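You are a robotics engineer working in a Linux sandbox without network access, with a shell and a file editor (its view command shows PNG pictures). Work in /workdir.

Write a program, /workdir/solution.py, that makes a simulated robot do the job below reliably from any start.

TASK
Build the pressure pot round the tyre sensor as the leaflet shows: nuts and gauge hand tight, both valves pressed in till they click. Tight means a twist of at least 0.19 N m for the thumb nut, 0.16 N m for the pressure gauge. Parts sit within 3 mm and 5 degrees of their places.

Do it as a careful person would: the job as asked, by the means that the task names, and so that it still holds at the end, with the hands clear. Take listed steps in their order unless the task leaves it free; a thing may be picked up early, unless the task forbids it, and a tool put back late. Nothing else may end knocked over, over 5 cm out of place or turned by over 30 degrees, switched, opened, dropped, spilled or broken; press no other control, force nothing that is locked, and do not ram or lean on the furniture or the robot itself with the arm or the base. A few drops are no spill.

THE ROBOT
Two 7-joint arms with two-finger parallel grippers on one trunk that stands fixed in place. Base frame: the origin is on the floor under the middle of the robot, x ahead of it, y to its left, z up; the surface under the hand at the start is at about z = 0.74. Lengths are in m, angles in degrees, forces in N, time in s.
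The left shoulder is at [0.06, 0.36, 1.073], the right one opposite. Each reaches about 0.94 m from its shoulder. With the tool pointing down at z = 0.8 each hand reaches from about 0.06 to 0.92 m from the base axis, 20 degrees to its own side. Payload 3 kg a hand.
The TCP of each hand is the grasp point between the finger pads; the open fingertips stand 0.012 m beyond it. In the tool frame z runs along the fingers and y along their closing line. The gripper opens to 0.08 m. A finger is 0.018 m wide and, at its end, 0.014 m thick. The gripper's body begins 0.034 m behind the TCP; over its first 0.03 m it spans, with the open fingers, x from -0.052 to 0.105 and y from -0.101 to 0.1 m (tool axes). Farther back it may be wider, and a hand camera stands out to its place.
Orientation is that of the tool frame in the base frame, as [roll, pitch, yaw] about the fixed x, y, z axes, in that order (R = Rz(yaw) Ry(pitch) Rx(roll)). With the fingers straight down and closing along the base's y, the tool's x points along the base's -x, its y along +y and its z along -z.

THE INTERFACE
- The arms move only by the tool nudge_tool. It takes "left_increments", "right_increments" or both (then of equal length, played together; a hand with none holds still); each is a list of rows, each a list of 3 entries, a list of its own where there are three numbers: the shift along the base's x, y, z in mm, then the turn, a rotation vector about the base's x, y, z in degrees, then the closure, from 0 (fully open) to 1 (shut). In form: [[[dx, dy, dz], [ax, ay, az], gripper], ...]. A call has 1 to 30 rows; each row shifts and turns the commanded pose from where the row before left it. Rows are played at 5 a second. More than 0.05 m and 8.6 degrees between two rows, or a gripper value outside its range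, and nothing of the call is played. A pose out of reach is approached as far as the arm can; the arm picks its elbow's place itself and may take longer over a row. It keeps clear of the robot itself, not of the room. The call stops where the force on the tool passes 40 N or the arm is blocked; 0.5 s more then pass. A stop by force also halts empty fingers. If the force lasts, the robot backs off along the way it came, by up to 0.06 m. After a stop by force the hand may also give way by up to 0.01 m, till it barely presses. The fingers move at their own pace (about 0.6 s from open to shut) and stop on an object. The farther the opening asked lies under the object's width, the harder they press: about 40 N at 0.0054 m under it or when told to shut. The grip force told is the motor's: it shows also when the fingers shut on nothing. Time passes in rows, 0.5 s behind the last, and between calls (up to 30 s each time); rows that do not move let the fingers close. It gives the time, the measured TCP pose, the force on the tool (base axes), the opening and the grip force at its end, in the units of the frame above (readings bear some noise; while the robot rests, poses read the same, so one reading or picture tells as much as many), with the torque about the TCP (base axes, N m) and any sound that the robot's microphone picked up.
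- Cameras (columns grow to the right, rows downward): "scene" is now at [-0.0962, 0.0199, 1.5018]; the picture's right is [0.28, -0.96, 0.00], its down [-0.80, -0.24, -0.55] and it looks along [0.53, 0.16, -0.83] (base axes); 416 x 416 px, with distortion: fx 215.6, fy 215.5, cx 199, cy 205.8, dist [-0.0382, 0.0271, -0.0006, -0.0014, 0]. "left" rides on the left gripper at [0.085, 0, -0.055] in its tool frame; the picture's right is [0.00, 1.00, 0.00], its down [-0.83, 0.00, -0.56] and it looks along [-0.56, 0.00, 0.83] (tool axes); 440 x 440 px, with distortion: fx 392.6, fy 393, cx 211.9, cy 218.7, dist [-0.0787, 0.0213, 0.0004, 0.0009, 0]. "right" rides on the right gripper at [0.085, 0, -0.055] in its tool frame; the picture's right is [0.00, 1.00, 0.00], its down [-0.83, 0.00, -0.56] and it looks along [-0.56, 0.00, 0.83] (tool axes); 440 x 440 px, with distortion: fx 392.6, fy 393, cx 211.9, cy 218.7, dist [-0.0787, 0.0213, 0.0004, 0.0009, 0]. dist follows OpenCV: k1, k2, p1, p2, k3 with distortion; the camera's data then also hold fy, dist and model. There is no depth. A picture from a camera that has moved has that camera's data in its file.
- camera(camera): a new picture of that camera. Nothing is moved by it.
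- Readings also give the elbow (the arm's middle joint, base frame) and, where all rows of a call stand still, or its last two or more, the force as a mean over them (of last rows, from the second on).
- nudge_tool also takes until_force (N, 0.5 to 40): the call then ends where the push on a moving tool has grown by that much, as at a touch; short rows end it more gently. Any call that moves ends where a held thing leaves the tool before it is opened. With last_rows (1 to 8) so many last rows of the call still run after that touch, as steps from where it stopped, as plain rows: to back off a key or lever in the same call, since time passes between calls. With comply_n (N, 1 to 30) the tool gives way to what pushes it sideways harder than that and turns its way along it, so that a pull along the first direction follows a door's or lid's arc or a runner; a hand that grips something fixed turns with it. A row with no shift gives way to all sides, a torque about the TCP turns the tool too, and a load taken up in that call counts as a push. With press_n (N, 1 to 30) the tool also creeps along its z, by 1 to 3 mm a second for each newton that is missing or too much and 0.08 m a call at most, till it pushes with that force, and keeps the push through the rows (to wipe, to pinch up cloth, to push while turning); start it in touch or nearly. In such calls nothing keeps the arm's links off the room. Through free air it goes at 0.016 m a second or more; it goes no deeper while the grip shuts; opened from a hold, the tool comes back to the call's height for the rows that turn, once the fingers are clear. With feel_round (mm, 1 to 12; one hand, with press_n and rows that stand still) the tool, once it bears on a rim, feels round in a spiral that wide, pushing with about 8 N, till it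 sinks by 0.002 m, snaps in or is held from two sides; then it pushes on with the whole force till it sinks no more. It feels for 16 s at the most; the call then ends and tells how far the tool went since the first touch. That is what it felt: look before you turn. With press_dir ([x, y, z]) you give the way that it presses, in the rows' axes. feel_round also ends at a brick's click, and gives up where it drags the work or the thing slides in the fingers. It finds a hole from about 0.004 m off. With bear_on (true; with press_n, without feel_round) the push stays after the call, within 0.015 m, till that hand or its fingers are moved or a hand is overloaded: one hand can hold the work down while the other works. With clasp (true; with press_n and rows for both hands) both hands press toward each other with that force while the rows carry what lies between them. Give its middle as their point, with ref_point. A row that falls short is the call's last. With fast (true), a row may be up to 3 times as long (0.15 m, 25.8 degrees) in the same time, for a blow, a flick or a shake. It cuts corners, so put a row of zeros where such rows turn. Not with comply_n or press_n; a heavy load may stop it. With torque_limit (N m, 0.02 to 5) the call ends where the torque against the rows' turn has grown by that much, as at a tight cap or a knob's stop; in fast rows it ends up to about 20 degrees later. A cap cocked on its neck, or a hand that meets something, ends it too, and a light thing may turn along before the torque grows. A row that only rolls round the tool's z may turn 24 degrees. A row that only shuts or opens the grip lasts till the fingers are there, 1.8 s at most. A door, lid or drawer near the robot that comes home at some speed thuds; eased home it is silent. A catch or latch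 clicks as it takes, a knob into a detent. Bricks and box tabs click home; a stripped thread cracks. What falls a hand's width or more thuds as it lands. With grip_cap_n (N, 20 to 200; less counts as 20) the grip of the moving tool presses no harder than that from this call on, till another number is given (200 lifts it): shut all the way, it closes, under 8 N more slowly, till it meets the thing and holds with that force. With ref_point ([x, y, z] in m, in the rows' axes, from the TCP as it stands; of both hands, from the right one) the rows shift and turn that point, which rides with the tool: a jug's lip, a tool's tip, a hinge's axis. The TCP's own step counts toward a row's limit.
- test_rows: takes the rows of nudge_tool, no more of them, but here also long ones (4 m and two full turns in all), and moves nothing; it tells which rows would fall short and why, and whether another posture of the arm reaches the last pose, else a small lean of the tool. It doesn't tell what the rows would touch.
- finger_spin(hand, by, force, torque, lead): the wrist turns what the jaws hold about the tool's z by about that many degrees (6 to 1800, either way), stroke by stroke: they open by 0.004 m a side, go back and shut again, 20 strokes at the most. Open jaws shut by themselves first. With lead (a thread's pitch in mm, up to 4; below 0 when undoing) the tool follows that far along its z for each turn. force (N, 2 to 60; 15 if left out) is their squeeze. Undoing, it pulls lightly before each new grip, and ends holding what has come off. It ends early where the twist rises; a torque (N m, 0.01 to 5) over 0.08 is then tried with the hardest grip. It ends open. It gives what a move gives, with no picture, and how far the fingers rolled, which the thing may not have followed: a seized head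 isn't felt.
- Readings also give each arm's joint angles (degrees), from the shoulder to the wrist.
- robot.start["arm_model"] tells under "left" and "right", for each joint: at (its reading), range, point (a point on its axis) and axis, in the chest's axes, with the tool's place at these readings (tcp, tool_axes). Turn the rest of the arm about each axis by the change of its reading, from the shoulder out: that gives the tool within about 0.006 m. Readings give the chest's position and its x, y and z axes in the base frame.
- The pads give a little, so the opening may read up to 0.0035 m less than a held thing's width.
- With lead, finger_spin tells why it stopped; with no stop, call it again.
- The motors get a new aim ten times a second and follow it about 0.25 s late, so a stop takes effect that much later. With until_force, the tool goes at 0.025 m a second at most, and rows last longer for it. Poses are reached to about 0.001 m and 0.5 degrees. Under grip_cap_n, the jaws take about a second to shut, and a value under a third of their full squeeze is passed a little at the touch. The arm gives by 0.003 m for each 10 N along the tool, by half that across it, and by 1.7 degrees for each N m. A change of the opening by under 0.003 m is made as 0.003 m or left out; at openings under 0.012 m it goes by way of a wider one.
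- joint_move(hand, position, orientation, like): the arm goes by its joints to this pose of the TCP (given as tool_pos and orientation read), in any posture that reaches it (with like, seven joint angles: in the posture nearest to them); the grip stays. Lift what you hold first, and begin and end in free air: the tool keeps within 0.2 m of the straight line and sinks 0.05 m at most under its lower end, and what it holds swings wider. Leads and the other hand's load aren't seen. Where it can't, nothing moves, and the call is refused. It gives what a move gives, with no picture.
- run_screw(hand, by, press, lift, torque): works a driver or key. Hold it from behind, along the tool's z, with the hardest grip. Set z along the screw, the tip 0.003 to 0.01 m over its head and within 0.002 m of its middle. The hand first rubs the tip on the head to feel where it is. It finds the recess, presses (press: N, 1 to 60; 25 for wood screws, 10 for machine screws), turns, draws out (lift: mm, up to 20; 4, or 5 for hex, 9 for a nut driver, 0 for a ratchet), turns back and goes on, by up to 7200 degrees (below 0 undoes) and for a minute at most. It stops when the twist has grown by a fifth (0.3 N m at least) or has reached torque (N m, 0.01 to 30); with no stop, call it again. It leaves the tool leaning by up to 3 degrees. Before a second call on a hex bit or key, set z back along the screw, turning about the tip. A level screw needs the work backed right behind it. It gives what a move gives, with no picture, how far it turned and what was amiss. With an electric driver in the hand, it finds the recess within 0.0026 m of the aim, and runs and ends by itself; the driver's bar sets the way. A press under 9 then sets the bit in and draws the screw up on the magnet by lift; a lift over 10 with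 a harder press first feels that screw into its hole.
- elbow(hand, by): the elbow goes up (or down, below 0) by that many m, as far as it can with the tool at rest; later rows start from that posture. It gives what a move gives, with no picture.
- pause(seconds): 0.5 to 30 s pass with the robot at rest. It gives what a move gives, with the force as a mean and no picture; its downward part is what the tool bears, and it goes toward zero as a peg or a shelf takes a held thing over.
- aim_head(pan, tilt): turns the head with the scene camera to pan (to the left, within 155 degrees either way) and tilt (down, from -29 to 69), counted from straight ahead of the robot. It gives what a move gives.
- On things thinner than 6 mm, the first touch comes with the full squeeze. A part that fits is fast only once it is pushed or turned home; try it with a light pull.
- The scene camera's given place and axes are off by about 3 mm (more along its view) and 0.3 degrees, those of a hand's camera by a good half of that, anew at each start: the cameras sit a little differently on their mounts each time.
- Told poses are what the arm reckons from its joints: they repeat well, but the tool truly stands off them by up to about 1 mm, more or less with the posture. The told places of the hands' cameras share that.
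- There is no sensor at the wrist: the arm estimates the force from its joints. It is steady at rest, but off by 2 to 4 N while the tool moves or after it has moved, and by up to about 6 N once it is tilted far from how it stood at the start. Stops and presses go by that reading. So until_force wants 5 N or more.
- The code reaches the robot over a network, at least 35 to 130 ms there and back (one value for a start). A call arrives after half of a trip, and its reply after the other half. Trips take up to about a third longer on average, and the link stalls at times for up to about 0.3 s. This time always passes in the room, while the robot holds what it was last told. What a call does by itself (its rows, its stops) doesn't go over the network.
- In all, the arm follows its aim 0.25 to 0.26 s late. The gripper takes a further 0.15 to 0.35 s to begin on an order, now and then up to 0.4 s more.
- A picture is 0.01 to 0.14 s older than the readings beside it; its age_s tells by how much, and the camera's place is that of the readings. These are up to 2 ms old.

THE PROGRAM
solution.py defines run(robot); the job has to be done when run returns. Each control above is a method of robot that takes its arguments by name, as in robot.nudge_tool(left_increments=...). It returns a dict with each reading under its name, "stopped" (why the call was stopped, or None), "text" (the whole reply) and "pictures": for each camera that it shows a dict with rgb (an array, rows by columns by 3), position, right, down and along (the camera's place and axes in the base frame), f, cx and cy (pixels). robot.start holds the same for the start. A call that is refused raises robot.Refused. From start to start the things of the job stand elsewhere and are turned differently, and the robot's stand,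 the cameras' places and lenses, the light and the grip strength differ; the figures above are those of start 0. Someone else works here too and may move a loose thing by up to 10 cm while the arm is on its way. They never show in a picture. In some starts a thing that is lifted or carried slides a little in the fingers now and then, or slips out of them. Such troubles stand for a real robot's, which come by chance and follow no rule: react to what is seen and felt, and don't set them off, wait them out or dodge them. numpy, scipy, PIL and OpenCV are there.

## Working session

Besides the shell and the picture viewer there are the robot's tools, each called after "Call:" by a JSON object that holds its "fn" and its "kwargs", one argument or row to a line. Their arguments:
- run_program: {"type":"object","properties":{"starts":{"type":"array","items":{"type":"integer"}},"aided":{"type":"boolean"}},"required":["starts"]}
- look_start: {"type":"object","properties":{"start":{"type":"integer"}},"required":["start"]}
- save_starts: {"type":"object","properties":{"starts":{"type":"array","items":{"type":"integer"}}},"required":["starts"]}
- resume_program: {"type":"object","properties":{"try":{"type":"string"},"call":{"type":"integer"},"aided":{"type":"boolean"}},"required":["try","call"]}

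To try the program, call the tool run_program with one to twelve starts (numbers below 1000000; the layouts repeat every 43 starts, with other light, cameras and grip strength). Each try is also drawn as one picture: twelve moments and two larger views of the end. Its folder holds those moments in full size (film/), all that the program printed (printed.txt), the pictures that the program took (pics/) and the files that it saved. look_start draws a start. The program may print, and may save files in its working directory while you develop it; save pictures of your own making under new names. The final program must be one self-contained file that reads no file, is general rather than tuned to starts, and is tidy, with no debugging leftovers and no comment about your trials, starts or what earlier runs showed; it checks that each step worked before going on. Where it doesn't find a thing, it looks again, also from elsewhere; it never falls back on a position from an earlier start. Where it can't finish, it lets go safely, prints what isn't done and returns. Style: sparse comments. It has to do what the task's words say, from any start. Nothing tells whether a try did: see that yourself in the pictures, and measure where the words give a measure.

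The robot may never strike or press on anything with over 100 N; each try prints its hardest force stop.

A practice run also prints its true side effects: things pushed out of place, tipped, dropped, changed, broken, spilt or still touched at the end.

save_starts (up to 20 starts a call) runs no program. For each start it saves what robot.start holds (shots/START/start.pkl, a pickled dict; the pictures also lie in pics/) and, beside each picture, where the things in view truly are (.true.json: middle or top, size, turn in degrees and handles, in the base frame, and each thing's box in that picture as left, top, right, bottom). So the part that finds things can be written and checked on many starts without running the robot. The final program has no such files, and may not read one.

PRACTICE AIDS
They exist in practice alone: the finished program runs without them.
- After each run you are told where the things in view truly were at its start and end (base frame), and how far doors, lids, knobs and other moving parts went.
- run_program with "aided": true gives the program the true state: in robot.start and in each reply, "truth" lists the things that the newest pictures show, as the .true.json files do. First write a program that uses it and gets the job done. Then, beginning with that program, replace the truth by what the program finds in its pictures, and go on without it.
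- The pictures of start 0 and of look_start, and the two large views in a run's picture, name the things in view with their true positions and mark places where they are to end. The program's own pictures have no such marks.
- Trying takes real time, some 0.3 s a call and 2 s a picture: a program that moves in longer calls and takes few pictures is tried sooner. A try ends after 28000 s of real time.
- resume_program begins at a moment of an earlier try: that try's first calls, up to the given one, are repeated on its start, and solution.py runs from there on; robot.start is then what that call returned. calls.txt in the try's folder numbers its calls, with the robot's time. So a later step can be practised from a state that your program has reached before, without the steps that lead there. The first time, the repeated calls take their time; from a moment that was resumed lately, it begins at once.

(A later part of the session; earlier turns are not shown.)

```bash
cd /workdir; cat src/h_handle.py
```

```text
class Hold:
    """A way to grip a thing: the tool's pose in the thing's frame, and the jaws' width on it and before."""

    def __init__(self, tool, width, play, cost=0.0, squeeze=200, skims=False):
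        self.tool, self.width, self.gape, self.cost = tool, width, width + play, cost
        self.squeeze, self.skims = squeeze, skims

    def fits(self, opening):
        return self.width - 4.5 < opening < self.width + 2


def leaning(point, depth, lean=0.0, roll=0.0):
    """The tool leaning about its closing line, with the point this deep between the pads."""
    return ahead(pose(point, turn(Z, roll) @ turn(Y, lean) @ DOWN), -depth)


def side_holds(height, width, leans, depths):
    return [Hold(leaning(height * Z, depth, lean), width, play, min(abs(lean), 90) / 45 + depth / 8 + (14 - play) / 6)
            for lean in leans for depth in depths for play in (14, 6)]


def end_holds(length):
    across = np.array([Y, Z, X]).T
    return [Hold(ahead(pose(length / 2 * Z, across @ turn(Z, roll)), -depth), length, 10, depth / 3) for roll in (0, 180) for depth in (8, 10.5)]


def wall_holds(radius, height, width):
    return [Hold(leaning([0, radius, height], TIP, roll=roll), width, 12) for roll in (0, 180)]


VALVE_LEANS = (0, 20, -20, 50, 57, 63, 69, 76, 90, -50)
ODD_LEANS = (-65, -90, 110, -110, 135, -135, 155, -155, 180)
HOLDS = {
    "safety valve": side_holds(30, 19.7, VALVE_LEANS, (4, 7.5)),
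    "filler valve": side_holds(23.5, 17.6, VALVE_LEANS, (4, 7.5)),
    "sensor": [Hold(leaning([x, 0, 7], TIP, lean, roll), 66.2, 13, abs(lean) / 20 + abs(x) / 5)
               for x in (0, 4, 6, 7.5) for lean in (0, 12, -12) for roll in (0, 180)],
    "seal": wall_holds(52.35, 1.5, 8.1),
    "tube": wall_holds(51.45, TUBE_HEIGHT - 13, 6.1),
    "lid": [Hold(leaning([0, 0, LID_PLATE + 4], TIP, roll=roll), 32, 16) for roll in range(0, 120, 15)],
    "washer": [Hold(leaning([0, 0, -4.5], TIP), 17.6, 10, squeeze=20), Hold(leaning([0, 0, 0.6], TIP), 17.6, 10, 3, 20, skims=True)],
    "nut": [Hold(leaning([0, 0, 5], TIP), 25.2, play, (14 - play) / 6) for play in (14, 6)],
    "gauge": [Hold(leaning([0, 0, 23], TIP), 50.4, 16)],
}
# Holds that only serve to put a thing down again in a better way.
LOOSE_HOLDS = {
    "safety valve": side_holds(28, 19.7, ODD_LEANS, (4, 7.5)) + side_holds(17, 15.7, (-90, 90), (7.5,))
    + side_holds(0, 6.8, (-90, 90), (8.5,)) + end_holds(37.7),
    "filler valve": side_holds(21, 17.6, ODD_LEANS, (4, 7.5)) + side_holds(13, 17.6, (-90, 90), (7.5,))
    + side_holds(41, 7.2, (-90, 90), (7.5,)) + end_holds(47.7),
    "nut": side_holds(10, 25.2, [s * a for a in (12, 24, 36, 48, 62, 75, 90, 110, 130, 155, 180) for s in (1, -1)], (3, 6.5)),
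    "gauge": side_holds(30, 50.4, (-90, -65, -50, -25, 25, 50, 65, 90), (2,)),
    "sensor": [Hold(leaning([0, y, 5], TIP, roll=roll), 29.2, 10, 1) for y in (-20, 20) for roll in (90, 270)],
}
SPINS = {kind: [turn(Z, a) for a in range(0, 360, step)]
         for kind, step in (dict.fromkeys(SHAPES, 15) | {"sensor": 360, "lid": 120, "seal": 6, "tube": 6}).items()}


def levelled(thing):
    """A round thing's pose, spun about its axis so that its y lies level."""
    axis = thing.T[:3, 2]
    if len(SPINS[thing.kind]) < 4 or angle(axis, Z) < 3:
        return thing.T
    y = unit(np.cross(Z, axis + 1e-6 * X))
    return pose(thing.T[:3, 3], np.array([np.cross(y, axis), y, axis]).T)


def standing(kind, R, spot):
    """The pose of a thing that touches the surface at this spot in this attitude."""
    low = (np.vstack([apply(piece.at, piece.corners) for piece in SHAPES[kind]]) @ R.T)[:, 2].min()
    return pose(spot - (R @ MIDDLES[kind]) * [1, 1, 0] - low * Z, R)


class Plan:
    """Which hand takes a thing in which hold, turned how far about the thing's axis."""

    def __init__(self, cost=np.inf, arm=None, hold=None, spin=np.eye(3)):
        self.cost, self.arm, self.hold, self.spin = cost, arm, hold, spin


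class Handler(Finder):
    """Picks things up and puts them down."""

    def holder(self, thing):
        return next((arm for arm in self.arms if arm.held is thing), None)

    def rate_spins(self, arm, thing, T, hold, opening, rise=0.0):
        """For each turn of a thing about its axis, the cost of holding it at this pose."""
        poses = np.array([T @ pose(R=R) @ hold.tool for R in SPINS[thing.kind]])
        return self.rate(arm, poses, opening, [thing], rise) + (abs(poses[:, 2, 1]) * 12) ** 2 / 3

    def plan_take(self, arm, thing, T, hold):
        cost = self.rate_spins(arm, thing, T, hold, hold.gape)
        return Plan(cost.min() + hold.cost, arm, hold, SPINS[thing.kind][cost.argmin()])

    def plan_askew(self, thing, holds):
        """Grips a little off the thing's axes, for where the true ones have no room."""
        axis, plans = thing.T[:3, 2], []
        level = swing(axis, axis * [1, 1, 0]) if abs(axis[2]) < 0.35 else np.eye(3)
        for skew, spin in itertools.product((0, 10, -10), (0, 5, 10)):
            T = pose(thing.centre, turn(Z, skew) @ level) @ pose(-thing.centre) @ thing.T @ pose(R=turn(Z, spin))
            for plan in (self.plan_take(arm, thing, T, hold) for hold in holds for arm in self.arms):
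                hold = copy.copy(plan.hold)
                hold.tool = inv(thing.T) @ T @ pose(R=plan.spin) @ hold.tool
                plans.append(Plan(plan.cost + abs(skew) / 10, plan.arm, hold))
        return plans

    def plan(self, thing, T, goal):
        """The cheapest way to take a thing from one pose to another in one grip."""
        best = Plan()
        for hold in sorted(HOLDS[thing.kind], key=lambda hold: hold.cost):
            for arm in self.arms:
                bias = (1.0 if thing.views and thing.views[0].arm is not arm else 0) - arm.side * T[1, 3] / 400 + 1.5
                if bias + hold.cost < best.cost:
                    plan = self.plan_take(arm, thing, T, hold)
                    plan.cost += bias
                    if plan.cost < best.cost:
                        plan.cost += self.rate_spins(arm, thing, goal, hold, hold.width + 6, 25).min()
                        best = min(best, plan, key=lambda plan: plan.cost)
        return best

    def free_spots(self, thing):
        """Roomy places on the board, and on the lid once it is on."""
        world = self.world
        grid = apply(world.board, np.mgrid[-125:126:25, -350:351:25, :1].reshape(3, -1).T)
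        bodies = [(BOARD[1:], world.board), (LEAFLET, world.leaflet)] + [other.body for other in world.things if other is not thing]
        room = np.minimum(distance(grid + 6 * Z, bodies), distance(grid + 60 * Z, bodies)) - RADII[thing.kind]
        merit = np.minimum(room, 70) - 0.12 * np.linalg.norm(grid[:, :2] - [480, 0], axis=1)
        spots = []
        for k in np.argsort(-merit):
            if room[k] > 12 and len(spots) < 3 and gap(grid[k], thing.centre) > 30 and all(gap(grid[k], spot) > 110 for spot in spots):
                spots.append(grid[k])
        lids = [lid for lid in world.all("lid") if lid.seat is not None and thing.kind == "nut"]
        return spots + [apply(lid.T, 38 * heading(a) + LID_PLATE * Z) for lid in lids for a in (60, 180, 300)]

    def plan_stand(self, valve, takes, T, onward):
        """The cheapest of these grips for standing a valve in its holder, and its pose there."""
        best, final = Plan(), None
        for take in takes:
            if take.cost + onward < best.cost:
                total = take.cost + onward + self.rate_spins(take.arm, valve, T, take.hold, take.hold.width + 6, 25)
                if total.min() < best.cost:
                    best, final = Plan(total.min(), take.arm, take.hold, take.spin), T @ pose(R=SPINS[valve.kind][total.argmin()])
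        return best, final

    def plan_restage(self, thing, takes, goal=None):
        """The cheapest of these grips for laying a thing down where it can be taken for its goal, and its pose at letting go."""
        kind = thing.kind
        lying, drop = "valve" in kind, 6 if kind == "washer" else 0
        tips = (0, 12, -12, 24, -24) if lying or kind == "nut" else (0,)
        options = [(yaw, side, tip) for yaw in range(0, 360, 30) for side in ((90, -90) if lying else (0,)) for tip in tips]
        takes, onward = sorted(takes, key=lambda take: take.cost)[:30], {}
        best, final, upright, from_upright = Plan(), None, None, np.inf
        if lying and goal is not None:
            upright = self.world.board @ HOLDERS[kind].at @ pose((HOLDER_TOP - VALVE_STEM) * Z)
            from_upright = self.plan(thing, upright, goal).cost + 1
            best, final = self.plan_stand(thing, takes, upright, from_upright)
        for number, spot in enumerate(self.free_spots(thing)):
            poses = np.array([standing(kind, turn(Z, yaw) @ turn(Y, side + tip), spot + drop * Z) for yaw, side, tip in options])
            for take in takes:
                if not take.cost + 1 < best.cost:
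                    break
                total = take.cost + number / 3 + self.rate(take.arm, poses @ take.hold.tool, take.hold.width + 6, [thing], 25)
                total += np.array([abs(tip) * (0.6 if spot[2] > BOARD_Z + 5 else 0.15) for _, _, tip in options])
                for k in np.argsort(total)[:6]:
                    if not total[k] + 1 < best.cost:
                        break
                    yaw, side, _ = options[k]
                    key = number, (yaw + side) % 360 if lying or kind in ("sensor", "lid") else 0
                    if key not in onward:
                        laid = standing(kind, turn(Z, yaw) @ turn(Y, side), spot)
                        onward[key] = 1 if goal is None else self.plan(thing, laid, goal).cost
                        if onward[key] > from_upright + 4:
                            onward[key] = min(onward[key], from_upright + self.plan(thing, laid, upright).cost)
                    if total[k] + onward[key] < best.cost:
                        best, final = Plan(total[k] + onward[key], take.arm, take.hold, take.spin), poses[k]
        return best, final

    def fetch(self, thing, goal):
        """Get the thing into a hand so that it can be put at its goal."""
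        for attempt in range(8):
            if self.holder(thing):
                break
            try:
                self.measure(thing, self.plan(thing, levelled(thing), goal).arm)
                thing.T = levelled(thing)
                plan = self.plan(thing, thing.T, goal)
                if plan.cost > 9:
                    holds = HOLDS[thing.kind] + LOOSE_HOLDS.get(thing.kind, [])
                    takes = [self.plan_take(arm, thing, thing.T, hold) for hold in holds for arm in self.arms]
                    detour, final = self.plan_restage(thing, takes, goal)
                    if not plan.arm and not detour.arm:
                        detour, final = self.plan_restage(thing, self.plan_askew(thing, holds), goal)
                    log("restage", r1(plan.cost), r1(detour.cost), six(thing.T))  #D
                    if detour.cost + attempt < plan.cost:
                        self.take(thing, detour)
                        self.set_down(detour.arm, final)
                        continue
                if not plan.arm:
                    raise Unreachable(f"there is no way to grip the {thing.kind}")
                self.take(thing, plan)
                log("fetched", plan.arm.name, r1(plan.cost), "open", r1(plan.arm.opening), six(plan.hold.tool))  #D
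            except Gone as gone:
                print(gone)
                self.find_again(thing)
        if not self.holder(thing):
            raise Trouble(f"the {thing.kind} could not be picked up")
        return self.holder(thing)

    def put_away(self, arm):
        _, final = self.plan_restage(arm.held, [Plan(0, arm, arm.grasp)])
        if final is None:
            raise Unreachable(f"there is no place to put the {arm.held.kind} down")
        self.set_down(arm, final)

    def set_down(self, arm, T):
        bore = VALVE_STEM if "valve" in arm.held.kind and T[2, 2] > 0.9 else 0
        self.travel(arm, shifted(T @ inv(arm.hold), (20 + bore / 2) * Z))
        self.study_grip(arm, arm.picture())
        goal = T @ inv(arm.hold)
        arm.line(shifted(goal, (6 + bore) * Z))
        if bore:
            arm.trim(shifted(goal, (3 + bore) * Z))
        if arm.guarded(shifted(arm.aim, (goal[2, 3] - 1.5 - arm.aim[2, 3]) * Z), 5, 1.5) and bore and arm.tool[2, 3] > goal[2, 3] + 5:
            arm.feel_in()
        self.release(arm, arm.grasp.gape)

    def take(self, thing, plan):
        arm, hold = plan.arm, plan.hold
        thing.T = thing.T @ pose(R=plan.spin)
        if arm.closure:
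            arm.grip(80)
        self.travel(arm, ahead(thing.T @ hold.tool, -STANDOFF))
        self.confirm(thing, arm.picture())
        goal = thing.T @ hold.tool
        arm.grip(hold.gape)
        arm.line(ahead(goal, -STANDOFF + 8))
        if not arm.guarded(goal, 9):
            arm.trim(goal, 0.5, 2)
        elif np.linalg.norm(arm.tool[:3, 3] - goal[:3, 3]) < 2.5:
            arm.play([ahead(arm.aim, -1)])
        else:
            self.release(arm, hold.gape)
            raise Gone(f"the fingers met something on the way to the {thing.kind}")
        if hold.skims and arm.guarded(ahead(arm.aim, 5), 5, 1):
            goal = ahead(goal, (inv(goal) @ arm.tool)[2, 3] - 0.6)
        miss = (inv(arm.tool) @ goal)[:3, 3]
        arm.grip(0, grip_cap_n=hold.squeeze)
        if not hold.fits(arm.opening):
            self.release(arm, hold.gape)
            raise Gone(f"the fingers did not close on the {thing.kind}")
        self.world.things.remove(thing)
        arm.held, arm.hold, arm.grasp = thing, pose(miss * [1, 0, 1]) @ inv(hold.tool), hold
        arm.line(shifted(arm.aim, 30 * Z), 8)

    def release(self, arm, opening):
        """Let go and draw the hand back along its fingers."""
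        thing, arm.held = arm.held, None
        if thing:
            thing.T, thing.views = arm.tool @ arm.hold, []
            self.world.things.append(thing)
        if arm.tool[2, 3] > arm.aim[2, 3] + 0.8:
            arm.play([pose(arm.tool[:3, 3], arm.aim[:3, :3])])
        arm.grip(opening)
        arm.line(ahead(arm.aim, -14), 7)
        arm.line(ahead(arm.aim, 14 - STANDOFF))
        arm.grip(80, grip_cap_n=200)

    def study_grip(self, arm, view):
        """Measure how the thing really lies between the pads, allowing for a slide."""
        local, kind = view.from_tool(), arm.held.kind
        pinch = pose((0, 0, 6))
        shape = placed(SHAPES[kind], inv(pinch) @ arm.hold)
        spread = [1, 0.3, 1, 6 if kind == "washer" else 0.7, 3, 0.7]

        def settle(start):
            return fit([local], shape, start, spread, (6, 4, 2, 1.2, 0.8), spacing=2.5)

        T, share = settle(pinch)
        if share < 0.6:
            down = -view.tool[2, :3] * [1, 0, 1]
            slides = [pose(R=turn(Y, a)) for a in (-25, -15, -7, 7, 15, 25)] + [pose(d * down) for d in (-4, 4, 8)]
            slid = settle(max((settle(pinch @ slide) for slide in slides), key=lambda found: found[1])[0])
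            T, share = slid if slid[1] > share + 0.08 else (T, share)
        arm.hold = T @ inv(pinch) @ arm.hold
        log("grip", r1(share, 2), six(T @ inv(pinch)), r1(arm.opening))  #D
```

```bash
cd /workdir; cat src/i_job.py src/j_run.py
```

```text
# The twists asked for, with a margin for what the wrist can feel, and the turn of each last stroke.
TIGHT = {"nut": 0.19, "gauge": 0.16}
TWIST_MARGIN = 0.085
STROKES = {"nut": 24, "gauge": 6}


class Fitter(Handler):
    """Brings parts to their seats on the base."""

    @property
    def base(self):
        return self.world.all("base")[0]

    @property
    def fitted(self):
        return [thing for thing in self.world.things if thing.seat is not None]

    def move_base(self, T):
        self.base.T = T
        for thing in self.fitted:
            thing.T = T @ thing.seat

    def sight_base(self, views):
        """Correct the base's pose from these views; tells whether they bear it out."""
        lids = [thing for thing in self.fitted if thing.kind == "lid"]
        middle = pose(MIDDLES["base"])
        shape = placed(self.base.shape + [piece for lid in lids for piece in placed(lid.shape, lid.seat)], inv(middle))
        T, share = fit(views, shape, self.base.T @ middle, [2, 2, 0.4, 0.05, 0.05, 1], (4, 2, 1.2, 0.8),
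                       self.world.bodies([self.base, *lids]), 2.0)
        log("base", r1(share, 2), six(inv(self.base.T) @ T @ inv(middle)))  #D
        if share > 0.45:
            self.move_base(T @ inv(middle))
        return share > 0.45

    def over(self, arm, seat, height):
        return shifted(self.base.T @ seat @ inv(arm.hold), height * Z)

    def height(self, arm, seat):
        """How far the held thing is over its seat."""
        return float((arm.tool @ arm.hold)[2, 3] - (self.base.T @ seat)[2, 3])

    def bring(self, thing, seat, entry, drop=0.0):
        """Fetch a thing and hold it lined up just over the height at which it meets the pot."""
        goal = shifted(self.base.T @ seat, drop * Z)
        arm = self.fetch(thing, goal)
        cost = self.rate_spins(arm, thing, goal, arm.grasp, arm.grasp.width + 6, 25)
        if not np.isfinite(cost.min()):
            raise Unreachable(f"the {thing.kind} cannot be fitted in this hold")
        seat = seat @ pose(R=SPINS[thing.kind][cost.argmin()])
        if thing.kind in ("nut", "gauge"):
            seat = seat @ pose(R=turn(Z, 280 - arm.chain.roll_room(arm.easiest(self.over(arm, seat, entry)))[0]))
        if thing.kind == "lid":
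            T = self.over(arm, seat, entry + 50)
            aside = shifted(T, -70 * T[:3, 0])
            if np.isfinite(self.strain(arm, aside[None])[0]):
                self.travel(arm, aside)
                self.survey_grip(arm, True)
        self.travel(arm, self.over(arm, seat, entry + 10))
        self.survey_grip(arm, thing.kind != "lid")
        arm.line(self.over(arm, seat, entry + 3))
        self.survey_grip(arm, thing.kind != "lid")
        arm.trim(self.over(arm, seat, entry + 3))
        return arm, seat

    def survey_grip(self, arm, with_base):
        view = arm.picture()
        self.study_grip(arm, view)
        view.covers = view.covers + [(arm.held.shape, view.tool @ arm.hold)]
        if with_base and not self.sight_base([view]):
            raise Trouble("the base is not where it was")
        snap(f"{self.step:02d}_{int(self.link.state['time_s'])}", view, [self.base.body, *[t.body for t in self.fitted], (arm.held.shape, view.tool @ arm.hold)])  #D

    def lower(self, arm, seat, height, force=7, stride=1.5):
        """Lower the held thing straight down to this height or a touch; gives the height that it got to."""
        arm.guarded(shifted(arm.aim, (height - self.height(arm, seat)) * Z), force, stride)
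        log("lower", bool(self.link.state["stopped"]), r1(apply(inv(self.base.T @ seat), (arm.tool @ arm.hold)[:3, 3])), r1(arm.reading("force")))  #D
        return self.height(arm, seat)

    def slide_on(self, arm, seat, entry, height):
        """Get the held thing past its entry and down to this height over its seat."""
        for attempt in range(3):
            if attempt:
                arm.feel_in()
            if self.lower(arm, seat, height) < (entry + height) / 2:
                return
        raise Trouble(f"the {arm.held.kind} does not go in")

    def let_go(self, arm, seat):
        thing = arm.held
        thing.seat = seat
        self.release(arm, arm.grasp.width + 7)
        thing.T = self.base.T @ seat

    def inspect(self, thing):
        """Look how a fitted thing lies; gives its pose against its seat."""
        views = self.two_views(thing)
        self.sight_base(views)
        due, covers = self.base.T @ thing.seat, self.world.bodies([thing])
        found = [refit(thing.kind, shifted(due, lift * Z), views, [1.5, 1.5, 2, 2, 2, 2], covers, (4, 3, 2, 1.2, 0.8)) for lift in (0, 4, 8)]
        thing.T, share = max(found, key=lambda fitted: fitted[1])
        log("inspect", r1(share, 2), six(inv(due) @ thing.T), versus(thing))  #D
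        snap(f"{self.step:02d}_in", views[0], [thing.body, *covers])  #D
        if share < LEAST_EDGES[thing.kind]:
            seat, thing.seat = thing.seat, None
            self.measure(thing)
            thing.seat = seat
        return inv(due) @ thing.T

    def check_seat(self, thing, seat):
        """Make sure that a thing sits in its place; one that only stands proud is pressed down."""
        off = self.inspect(thing)
        if thing.kind in ("seal", "tube", "lid") and np.linalg.norm(off[:2, 3]) < 4 and 1.8 < off[2, 3] < 16:
            self.tamp(thing)
            off = self.inspect(thing)
        turned = np.linalg.norm(rotvec(off[:3, :3])) if thing.kind == "sensor" else angle(off[:3, 2], Z)
        if thing.kind == "washer" and np.linalg.norm(off[:2, 3]) < 3.5 and off[2, 3] > -4:
            off, turned = np.eye(4), 0
        if np.linalg.norm(off[:2, 3]) > 2.8 or abs(off[2, 3]) > 2.2 or turned > 4:
            thing.seat = None
            raise Trouble(f"the {thing.kind} does not sit in its place")
        thing.seat = thing.seat @ off

    def tamp(self, thing):
        """Press on a round thing where it stands highest."""
        top, radius = (LID_PLATE, 45) if thing.kind == "lid" else (SEAL_HEIGHT if thing.kind == "seal" else TUBE_HEIGHT, 52)
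        points = apply(thing.T, [radius * heading(a) + top * Z for a in range(0, 360, 15)])
        level = max(apply(self.base.T @ thing.seat, top * Z)[2] - 1, BOARD_Z + DISC_TOP + 1)
        arm, T = self.fingertip_pose(points[np.argsort(-points[:, 2])[:7]], 0, self.fitted[2:])
        self.travel(arm, shifted(T, 25 * Z))
        arm.grip(0)
        arm.line(shifted(T, 5 * Z))
        arm.guarded(shifted(T, (level + TIP - T[2, 3]) * Z), 9, 1.5)
        arm.line(shifted(T, 30 * Z), 8)
        arm.grip(80)

    def fingertip_pose(self, points, depth, skip):
        """A hand and its pose for pushing down on one of these points with shut fingers."""
        poses = np.array([leaning(point, TIP, lean, roll) for point in points for lean in (0, 10, -10) for roll in range(0, 360, 15)])
        options = [(self.rate(arm, np.array([shifted(T, -depth * Z) for T in poses]), 0, skip) + 200 * (1 + poses[:, 2, 2])
                    + np.linalg.norm(arm.aim[:2, 3] - points[0][:2]) / 300, arm) for arm in self.arms]
        cost, arm = min(options, key=lambda option: option[0].min())
        if not np.isfinite(cost.min()):
            raise Unreachable("there is no way to press there")
        return arm, poses[cost.argmin()]


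class Builder(Fitter):
    """The steps of the leaflet."""

    step = 0

    def put_valve(self, valve, seat):
        arm, seat = self.bring(valve, seat, SOCKET_TOP - seat[2, 3])
        self.lower(arm, seat, 3)
        for _ in range(2):
            arm.feel_in(2.5, 13)
            self.survey_grip(arm, False)
            log("depth", r1(self.height(arm, seat)))  #D
            if self.height(arm, seat) < 7:
                return self.let_go(arm, seat)
        raise Trouble(f"the {valve.kind} does not go into its socket")

    def press_home(self, valve, seat):
        """Push a valve that stands in its socket with shut fingers, bringing it upright on the way."""
        length = 2 * MIDDLES[valve.kind]
        top = apply(valve.T, length)
        arm, T = self.fingertip_pose([top], 2, [valve])
        self.travel(arm, shifted(T, 25 * Z))
        view = arm.picture()
        self.sight_base([view])
        T = shifted(T, apply(valve.T, length) - top)
        pivot = pose(2 * Z)
        stance, share = fit([view], placed(valve.shape, inv(pivot)), shifted(valve.T, 5.5 * Z) @ pivot, [0.3, 0.3, 0.8, 4, 4, 0],
                            (6, 4, 2, 1.2, 0.8), [self.base.body], 2)
        lean = (apply(stance @ inv(pivot), length) - apply(valve.T, length)) * [1, 1, 0]
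        log("lean", r1(share, 2), r1(lean), six(inv(valve.T) @ stance @ inv(pivot)))  #D
        snap(f"{self.step:02d}_lean", view, [self.base.body, (valve.shape, stance @ inv(pivot))])  #D
        if share < 0.35:
            valve.seat = None
            raise Gone(f"the {valve.kind} does not stand in its socket")
        arm.grip(0)
        arm.line(shifted(T, lean + 12 * Z))
        arm.trim(shifted(T, lean + 12 * Z))
        heard, slack = len(self.link.sounds), arm.reading("force")[2]
        arm.guarded(shifted(arm.aim, -14 * Z), 6, 1.5)
        log("touch", r1((arm.tool - T)[:3, 3]), r1(arm.reading("force")))  #D
        arm.play(between(arm.aim, shifted(arm.aim, -3 * Z), 1))
        sways = [1.8 * heading(a) for a in range(0, 720, 120)]
        aside = np.zeros(3)
        for _ in range(20):
            push = arm.reading("force")[2] - slack
            if push > 29:
                if not sways:
                    break
                aside = sways.pop()
            drift = (T[:3, 3] + aside - arm.tool[:3, 3]) * [1, 1, 0]
            reply = arm.play(between(arm.aim, shifted(arm.aim, np.clip(0.8 * drift, -2, 2) - np.clip((32 - push) / 3, 0, 2.5) * Z), 1.2))
            if reply["stopped"] or self.link.sounds[heard:] or arm.tool[2, 3] < T[2, 3] - 4:
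                break
        log("push", _, r1(push), len(sways), r1((arm.tool - T)[:3, 3]), r1(arm.reading("force")))  #D
        proud = arm.tool[2, 3] - T[2, 3]
        arm.line(shifted(T, 30 * Z), 8)
        arm.grip(80)
        if not (abs(proud) < 2 or self.link.sounds[heard:] and abs(proud) < 3.5):
            valve.seat = seat if -3.5 < proud < 9 else None
            raise Trouble(f"the {valve.kind} did not click")

    def put_sensor(self, sensor, seat):
        arm, seat = self.bring(sensor, seat, 7, 0.5)
        self.slide_on(arm, seat, 6, 0.8)
        self.let_go(arm, seat)

    def put_ring(self, ring, seat):
        entry = ROD_TOP - seat[2, 3]
        drop = DISC_TOP - PLATE_TOP - 1 if seat[2, 3] < PLATE_TOP + 1 else 0.3
        arm, seat = self.bring(ring, seat, entry, drop)
        near = max(drop, DISC_TOP - seat[2, 3]) + 4
        self.lower(arm, seat, near, 7, 4)
        self.survey_grip(arm, True)
        arm.trim(self.over(arm, seat, near))
        self.lower(arm, seat, drop - 3)
        self.let_go(arm, seat)

    def put_on_rods(self, thing, seat):
        entry = ROD_TOP - seat[2, 3]
        arm, seat = self.bring(thing, seat, entry, 2 if thing.kind == "lid" else 6)
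        self.slide_on(arm, seat, entry, -1 if thing.kind == "lid" else max(2, TIP + 1 - arm.hold[2, 3]))
        self.let_go(arm, seat)

    def screw_on(self, thing, seat):
        self.run_down(self.start_thread(thing, seat), thing)

    def check_thread(self, thing, seat):
        """Make sure that a nut or the gauge is on its thread and all the way down."""
        for attempt in range(2):
            if attempt:
                self.run_down(self.regrip(thing), thing)
            off = self.inspect(thing)
            if np.linalg.norm(off[:2, 3]) > 3 or angle(off[:3, 2], Z) > 8:
                thing.seat = None
                raise Trouble(f"the {thing.kind} is not on its thread")
            thing.seat = shifted(thing.seat, off[2, 3] * Z)
            thing.T = self.base.T @ thing.seat
            if thing.seat[2, 3] < seat[2, 3] + 2.5:
                return
        raise Trouble(f"the {thing.kind} does not come down on its seat")

    def start_thread(self, thing, seat):
        """Set a nut or the gauge on its thread and give it its first turn."""
        entry = (ROD_TOP if thing.kind == "nut" else LID_LEVEL + LID_TOP) - seat[2, 3]
        arm, seat = self.bring(thing, seat, entry)
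        if self.lower(arm, seat, 2) > entry - (4 if thing.kind == "nut" else 0.5):
            arm.feel_in(2.5, 5)
        for _ in range(4):
            if arm.chain.roll_room(arm.joints)[0] < 80:
                break
            if arm.play([arm.aim @ pose(R=turn(Z, 21 * k)) for k in (1, 2, 3)], press_n=5)["stopped"]:
                break
            log("roll", r1(apply(inv(self.base.T @ seat), (arm.tool @ arm.hold)[:3, 3])), r1(arm.reading("force")), r1(arm.opening))  #D
        for _ in range(2):
            before = self.height(arm, seat)
            if not arm.guarded(shifted(arm.aim, 6 * Z), 6, 1.5):
                raise Trouble(f"the {thing.kind} does not take to its thread")
            after = self.height(arm, seat)
            log("pull", r1(before), r1(after), r1(arm.reading("force")))  #D
            arm.play([arm.aim], press_n=2)
            if after < min(before + 2.5, entry - 2):
                break
        thing.seat, thing.T, arm.held = seat, self.base.T @ seat, None
        self.world.things.append(thing)
        return arm

    def regrip(self, thing):
        """Bring open fingers round a thing that is on its thread."""
        plan = min((self.plan_take(arm, thing, thing.T, HOLDS[thing.kind][0]) for arm in self.arms),
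                   key=lambda plan: plan.cost + gap(plan.arm.aim[:3, 3], thing.centre) / 300)
        if not np.isfinite(plan.cost):
            raise Unreachable(f"there is no way to turn the {thing.kind}")
        arm, tool = plan.arm, pose(R=plan.spin) @ plan.hold.tool
        self.travel(arm, ahead(thing.T @ tool, -STANDOFF / 2))
        self.sight_base([arm.picture()])
        arm.grip(plan.hold.gape)
        if arm.guarded(thing.T @ tool, 9):
            self.release(arm, plan.hold.gape)
            raise Trouble(f"the fingers met something on the way to the {thing.kind}")
        arm.trim(thing.T @ tool, 0.5, 2)
        return arm

    def run_down(self, arm, thing):
        """Turn the thing between the fingers until it meets its seat."""
        for _ in range(4):
            reply = self.link.call("finger_spin", hand=arm.name, by=1800, lead=1.0, force=30, torque=TIGHT[thing.kind] + 0.05)
            arm.aim, arm.closure = arm.tool, 1 - arm.opening / 80
            log("spin", r1(apply(inv(thing.T), arm.tool[:3, 3])), r1(arm.reading("force")), news(reply))  #D
            if reply["stopped"]:
                break
        self.release(arm, min(arm.opening + 4, 80))
        if "torque" not in (reply["stopped"] or ""):
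            raise Trouble(f"the {thing.kind} does not run down to a stop: {reply['stopped']}")

    def tighten(self, thing, seat):
        """Turn on with the hardest grip; the twist on the thing is what the wrist's reading loses as the jaws open."""
        arm, kind, twists = self.regrip(thing), thing.kind, []
        gape = HOLDS[kind][0].gape - 6
        while len(twists) < 8 and max(twists, default=0) < TIGHT[kind] + TWIST_MARGIN:
            if arm.chain.roll_room(arm.joints)[0] < 50:
                arm.follow([arm.aim @ pose(R=turn(Z, -20 * k)) for k in range(1, 7)])
            arm.grip(0, grip_cap_n=200)
            if not HOLDS[kind][0].fits(arm.opening):
                break
            rolled = [arm.aim @ pose(R=turn(Z, STROKES[kind] * min(k, 6) / 6)) for k in range(1, 9)]
            arm.play(rolled)
            held = arm.reading("torque")[2]
            arm.grip(gape)
            twists.append(held - arm.reading("torque")[2])
            log("wring", r1(twists[-1], 3), r1(held, 3), r1(arm.reading("force")), versus(thing))  #D
        self.release(arm, gape)
        if max(twists, default=0) < TIGHT[kind] + TWIST_MARGIN / 3:
            self.check_thread(thing, seat)
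            raise Trouble(f"the {kind} has not come tight")
        print(f"{kind}: tightened with {max(twists):.2f} N m")

    def steps(self):
        """Each part in turn with its place on the base, how it is put there and how that is finished and checked."""
        top, screwing = LID_LEVEL + LID_PLATE, (self.check_thread, self.tighten)
        return [*[(kind, place - VALVE_STEM * Z, self.put_valve, self.press_home) for kind, place in SOCKETS.items()],
                ("sensor", (-6, 0, DISC_TOP), self.put_sensor, self.check_seat),
                ("seal", PLATE_TOP * Z, self.put_ring, self.check_seat),
                ("tube", (PLATE_TOP + SEAL_HEIGHT) * Z, self.put_ring, self.check_seat),
                ("seal", (LID_LEVEL - SEAL_HEIGHT) * Z, self.put_ring, self.check_seat),
                ("lid", LID_LEVEL * Z, self.put_on_rods, self.check_seat),
                *[("washer", rod + top * Z, self.put_on_rods, self.check_seat) for rod in RODS],
                *[("nut", rod + (top + WASHER_HEIGHT) * Z, self.screw_on, finish) for finish in screwing for rod in RODS],
                *[("gauge", (LID_LEVEL + LID_TOP - GAUGE_STEM) * Z, self.screw_on, finish) for finish in screwing]]

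    def build(self):
        for kind, place, put, finish in self.steps()[self.step:]:
            log("STEP", self.step, kind)  #D
            keep(self, "step")  #D
            there = [thing for thing in self.fitted if thing.kind == kind and np.linalg.norm(thing.seat[:3, 3] - place) < 20]
            self.see_through(there[0] if there else self.loose(kind), pose(place), put, finish)
            self.step += 1

    def withdraw(self):
        """Put down whatever is held and take the hands away."""
        for arm in self.arms:
            with contextlib.suppress(Trouble):
                arm.aim = arm.tool
                self.lift_clear(arm)
                if arm.held:
                    self.put_away(arm)
        for arm in self.arms:
            with contextlib.suppress(Trouble):
                self.park(arm)

    def see_through(self, thing, seat, put, finish):
        for attempt in range(6):
            try:
                if attempt:
                    self.recover(thing, seat, attempt)
                if thing.seat is None:
                    put(thing, seat)
                return finish(thing, seat)
            except Trouble as trouble:
                print(f"{thing.kind}: {trouble}")
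                log("TROUBLE", where(trouble))  #D
        raise Trouble(f"the {thing.kind} could not be fitted")

    def recover(self, thing, seat, attempt):
        """Get the hands clear and find out how things stand; what was lost right over its seat is first sought there."""
        lost = False
        for arm in self.arms:
            arm.aim = arm.tool
            if arm.held and not arm.grasp.fits(arm.opening):
                self.release(arm, min(arm.opening + 8, 80))
                lost = True
            self.lift_clear(arm)
        if lost and gap(thing.T[:3, 3], (self.base.T @ seat)[:3, 3]) < 4:
            thing.seat, thing.T = seat, self.base.T @ seat
        elif lost:
            thing.T = resting(thing.kind, np.eye(3), thing.centre, self.world)
            self.find_again(thing)
        self.check_base()
        if self.holder(thing) and attempt % 2 == 0:
            self.put_away(self.holder(thing))

    def lift_clear(self, arm):
        lowest = min(arm.aim[2, 3], (arm.aim @ arm.hold)[2, 3] if arm.held else np.inf)
        if lowest < BOARD_Z + ROD_TOP + 30:
            arm.line(shifted(arm.aim, (BOARD_Z + ROD_TOP + 30 - lowest) * Z), 8)

    def check_base(self):
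        arm = next((arm for arm in self.arms if arm.held), None)
        if not self.sight_base(self.two_views(self.base, arm)):
            self.measure(self.base, arm)
            self.move_base(self.base.T)
def run(robot):
    job = Builder(robot)
    begin(job)  #D
    try:
        job.survey()
        job.measure(job.loose("base"))
        job.build()
        epilogue(job)  #D
    except Trouble as trouble:
        print(f"Stopped: {trouble}.")
    finally:
        job.withdraw()
        left = [kind + (" (tightening)" if finish == job.tighten else "") for kind, _, _, finish in job.steps()[job.step:]]
        print("Not done: " + ", ".join(left) + "." if left else "The pot is built.")
```

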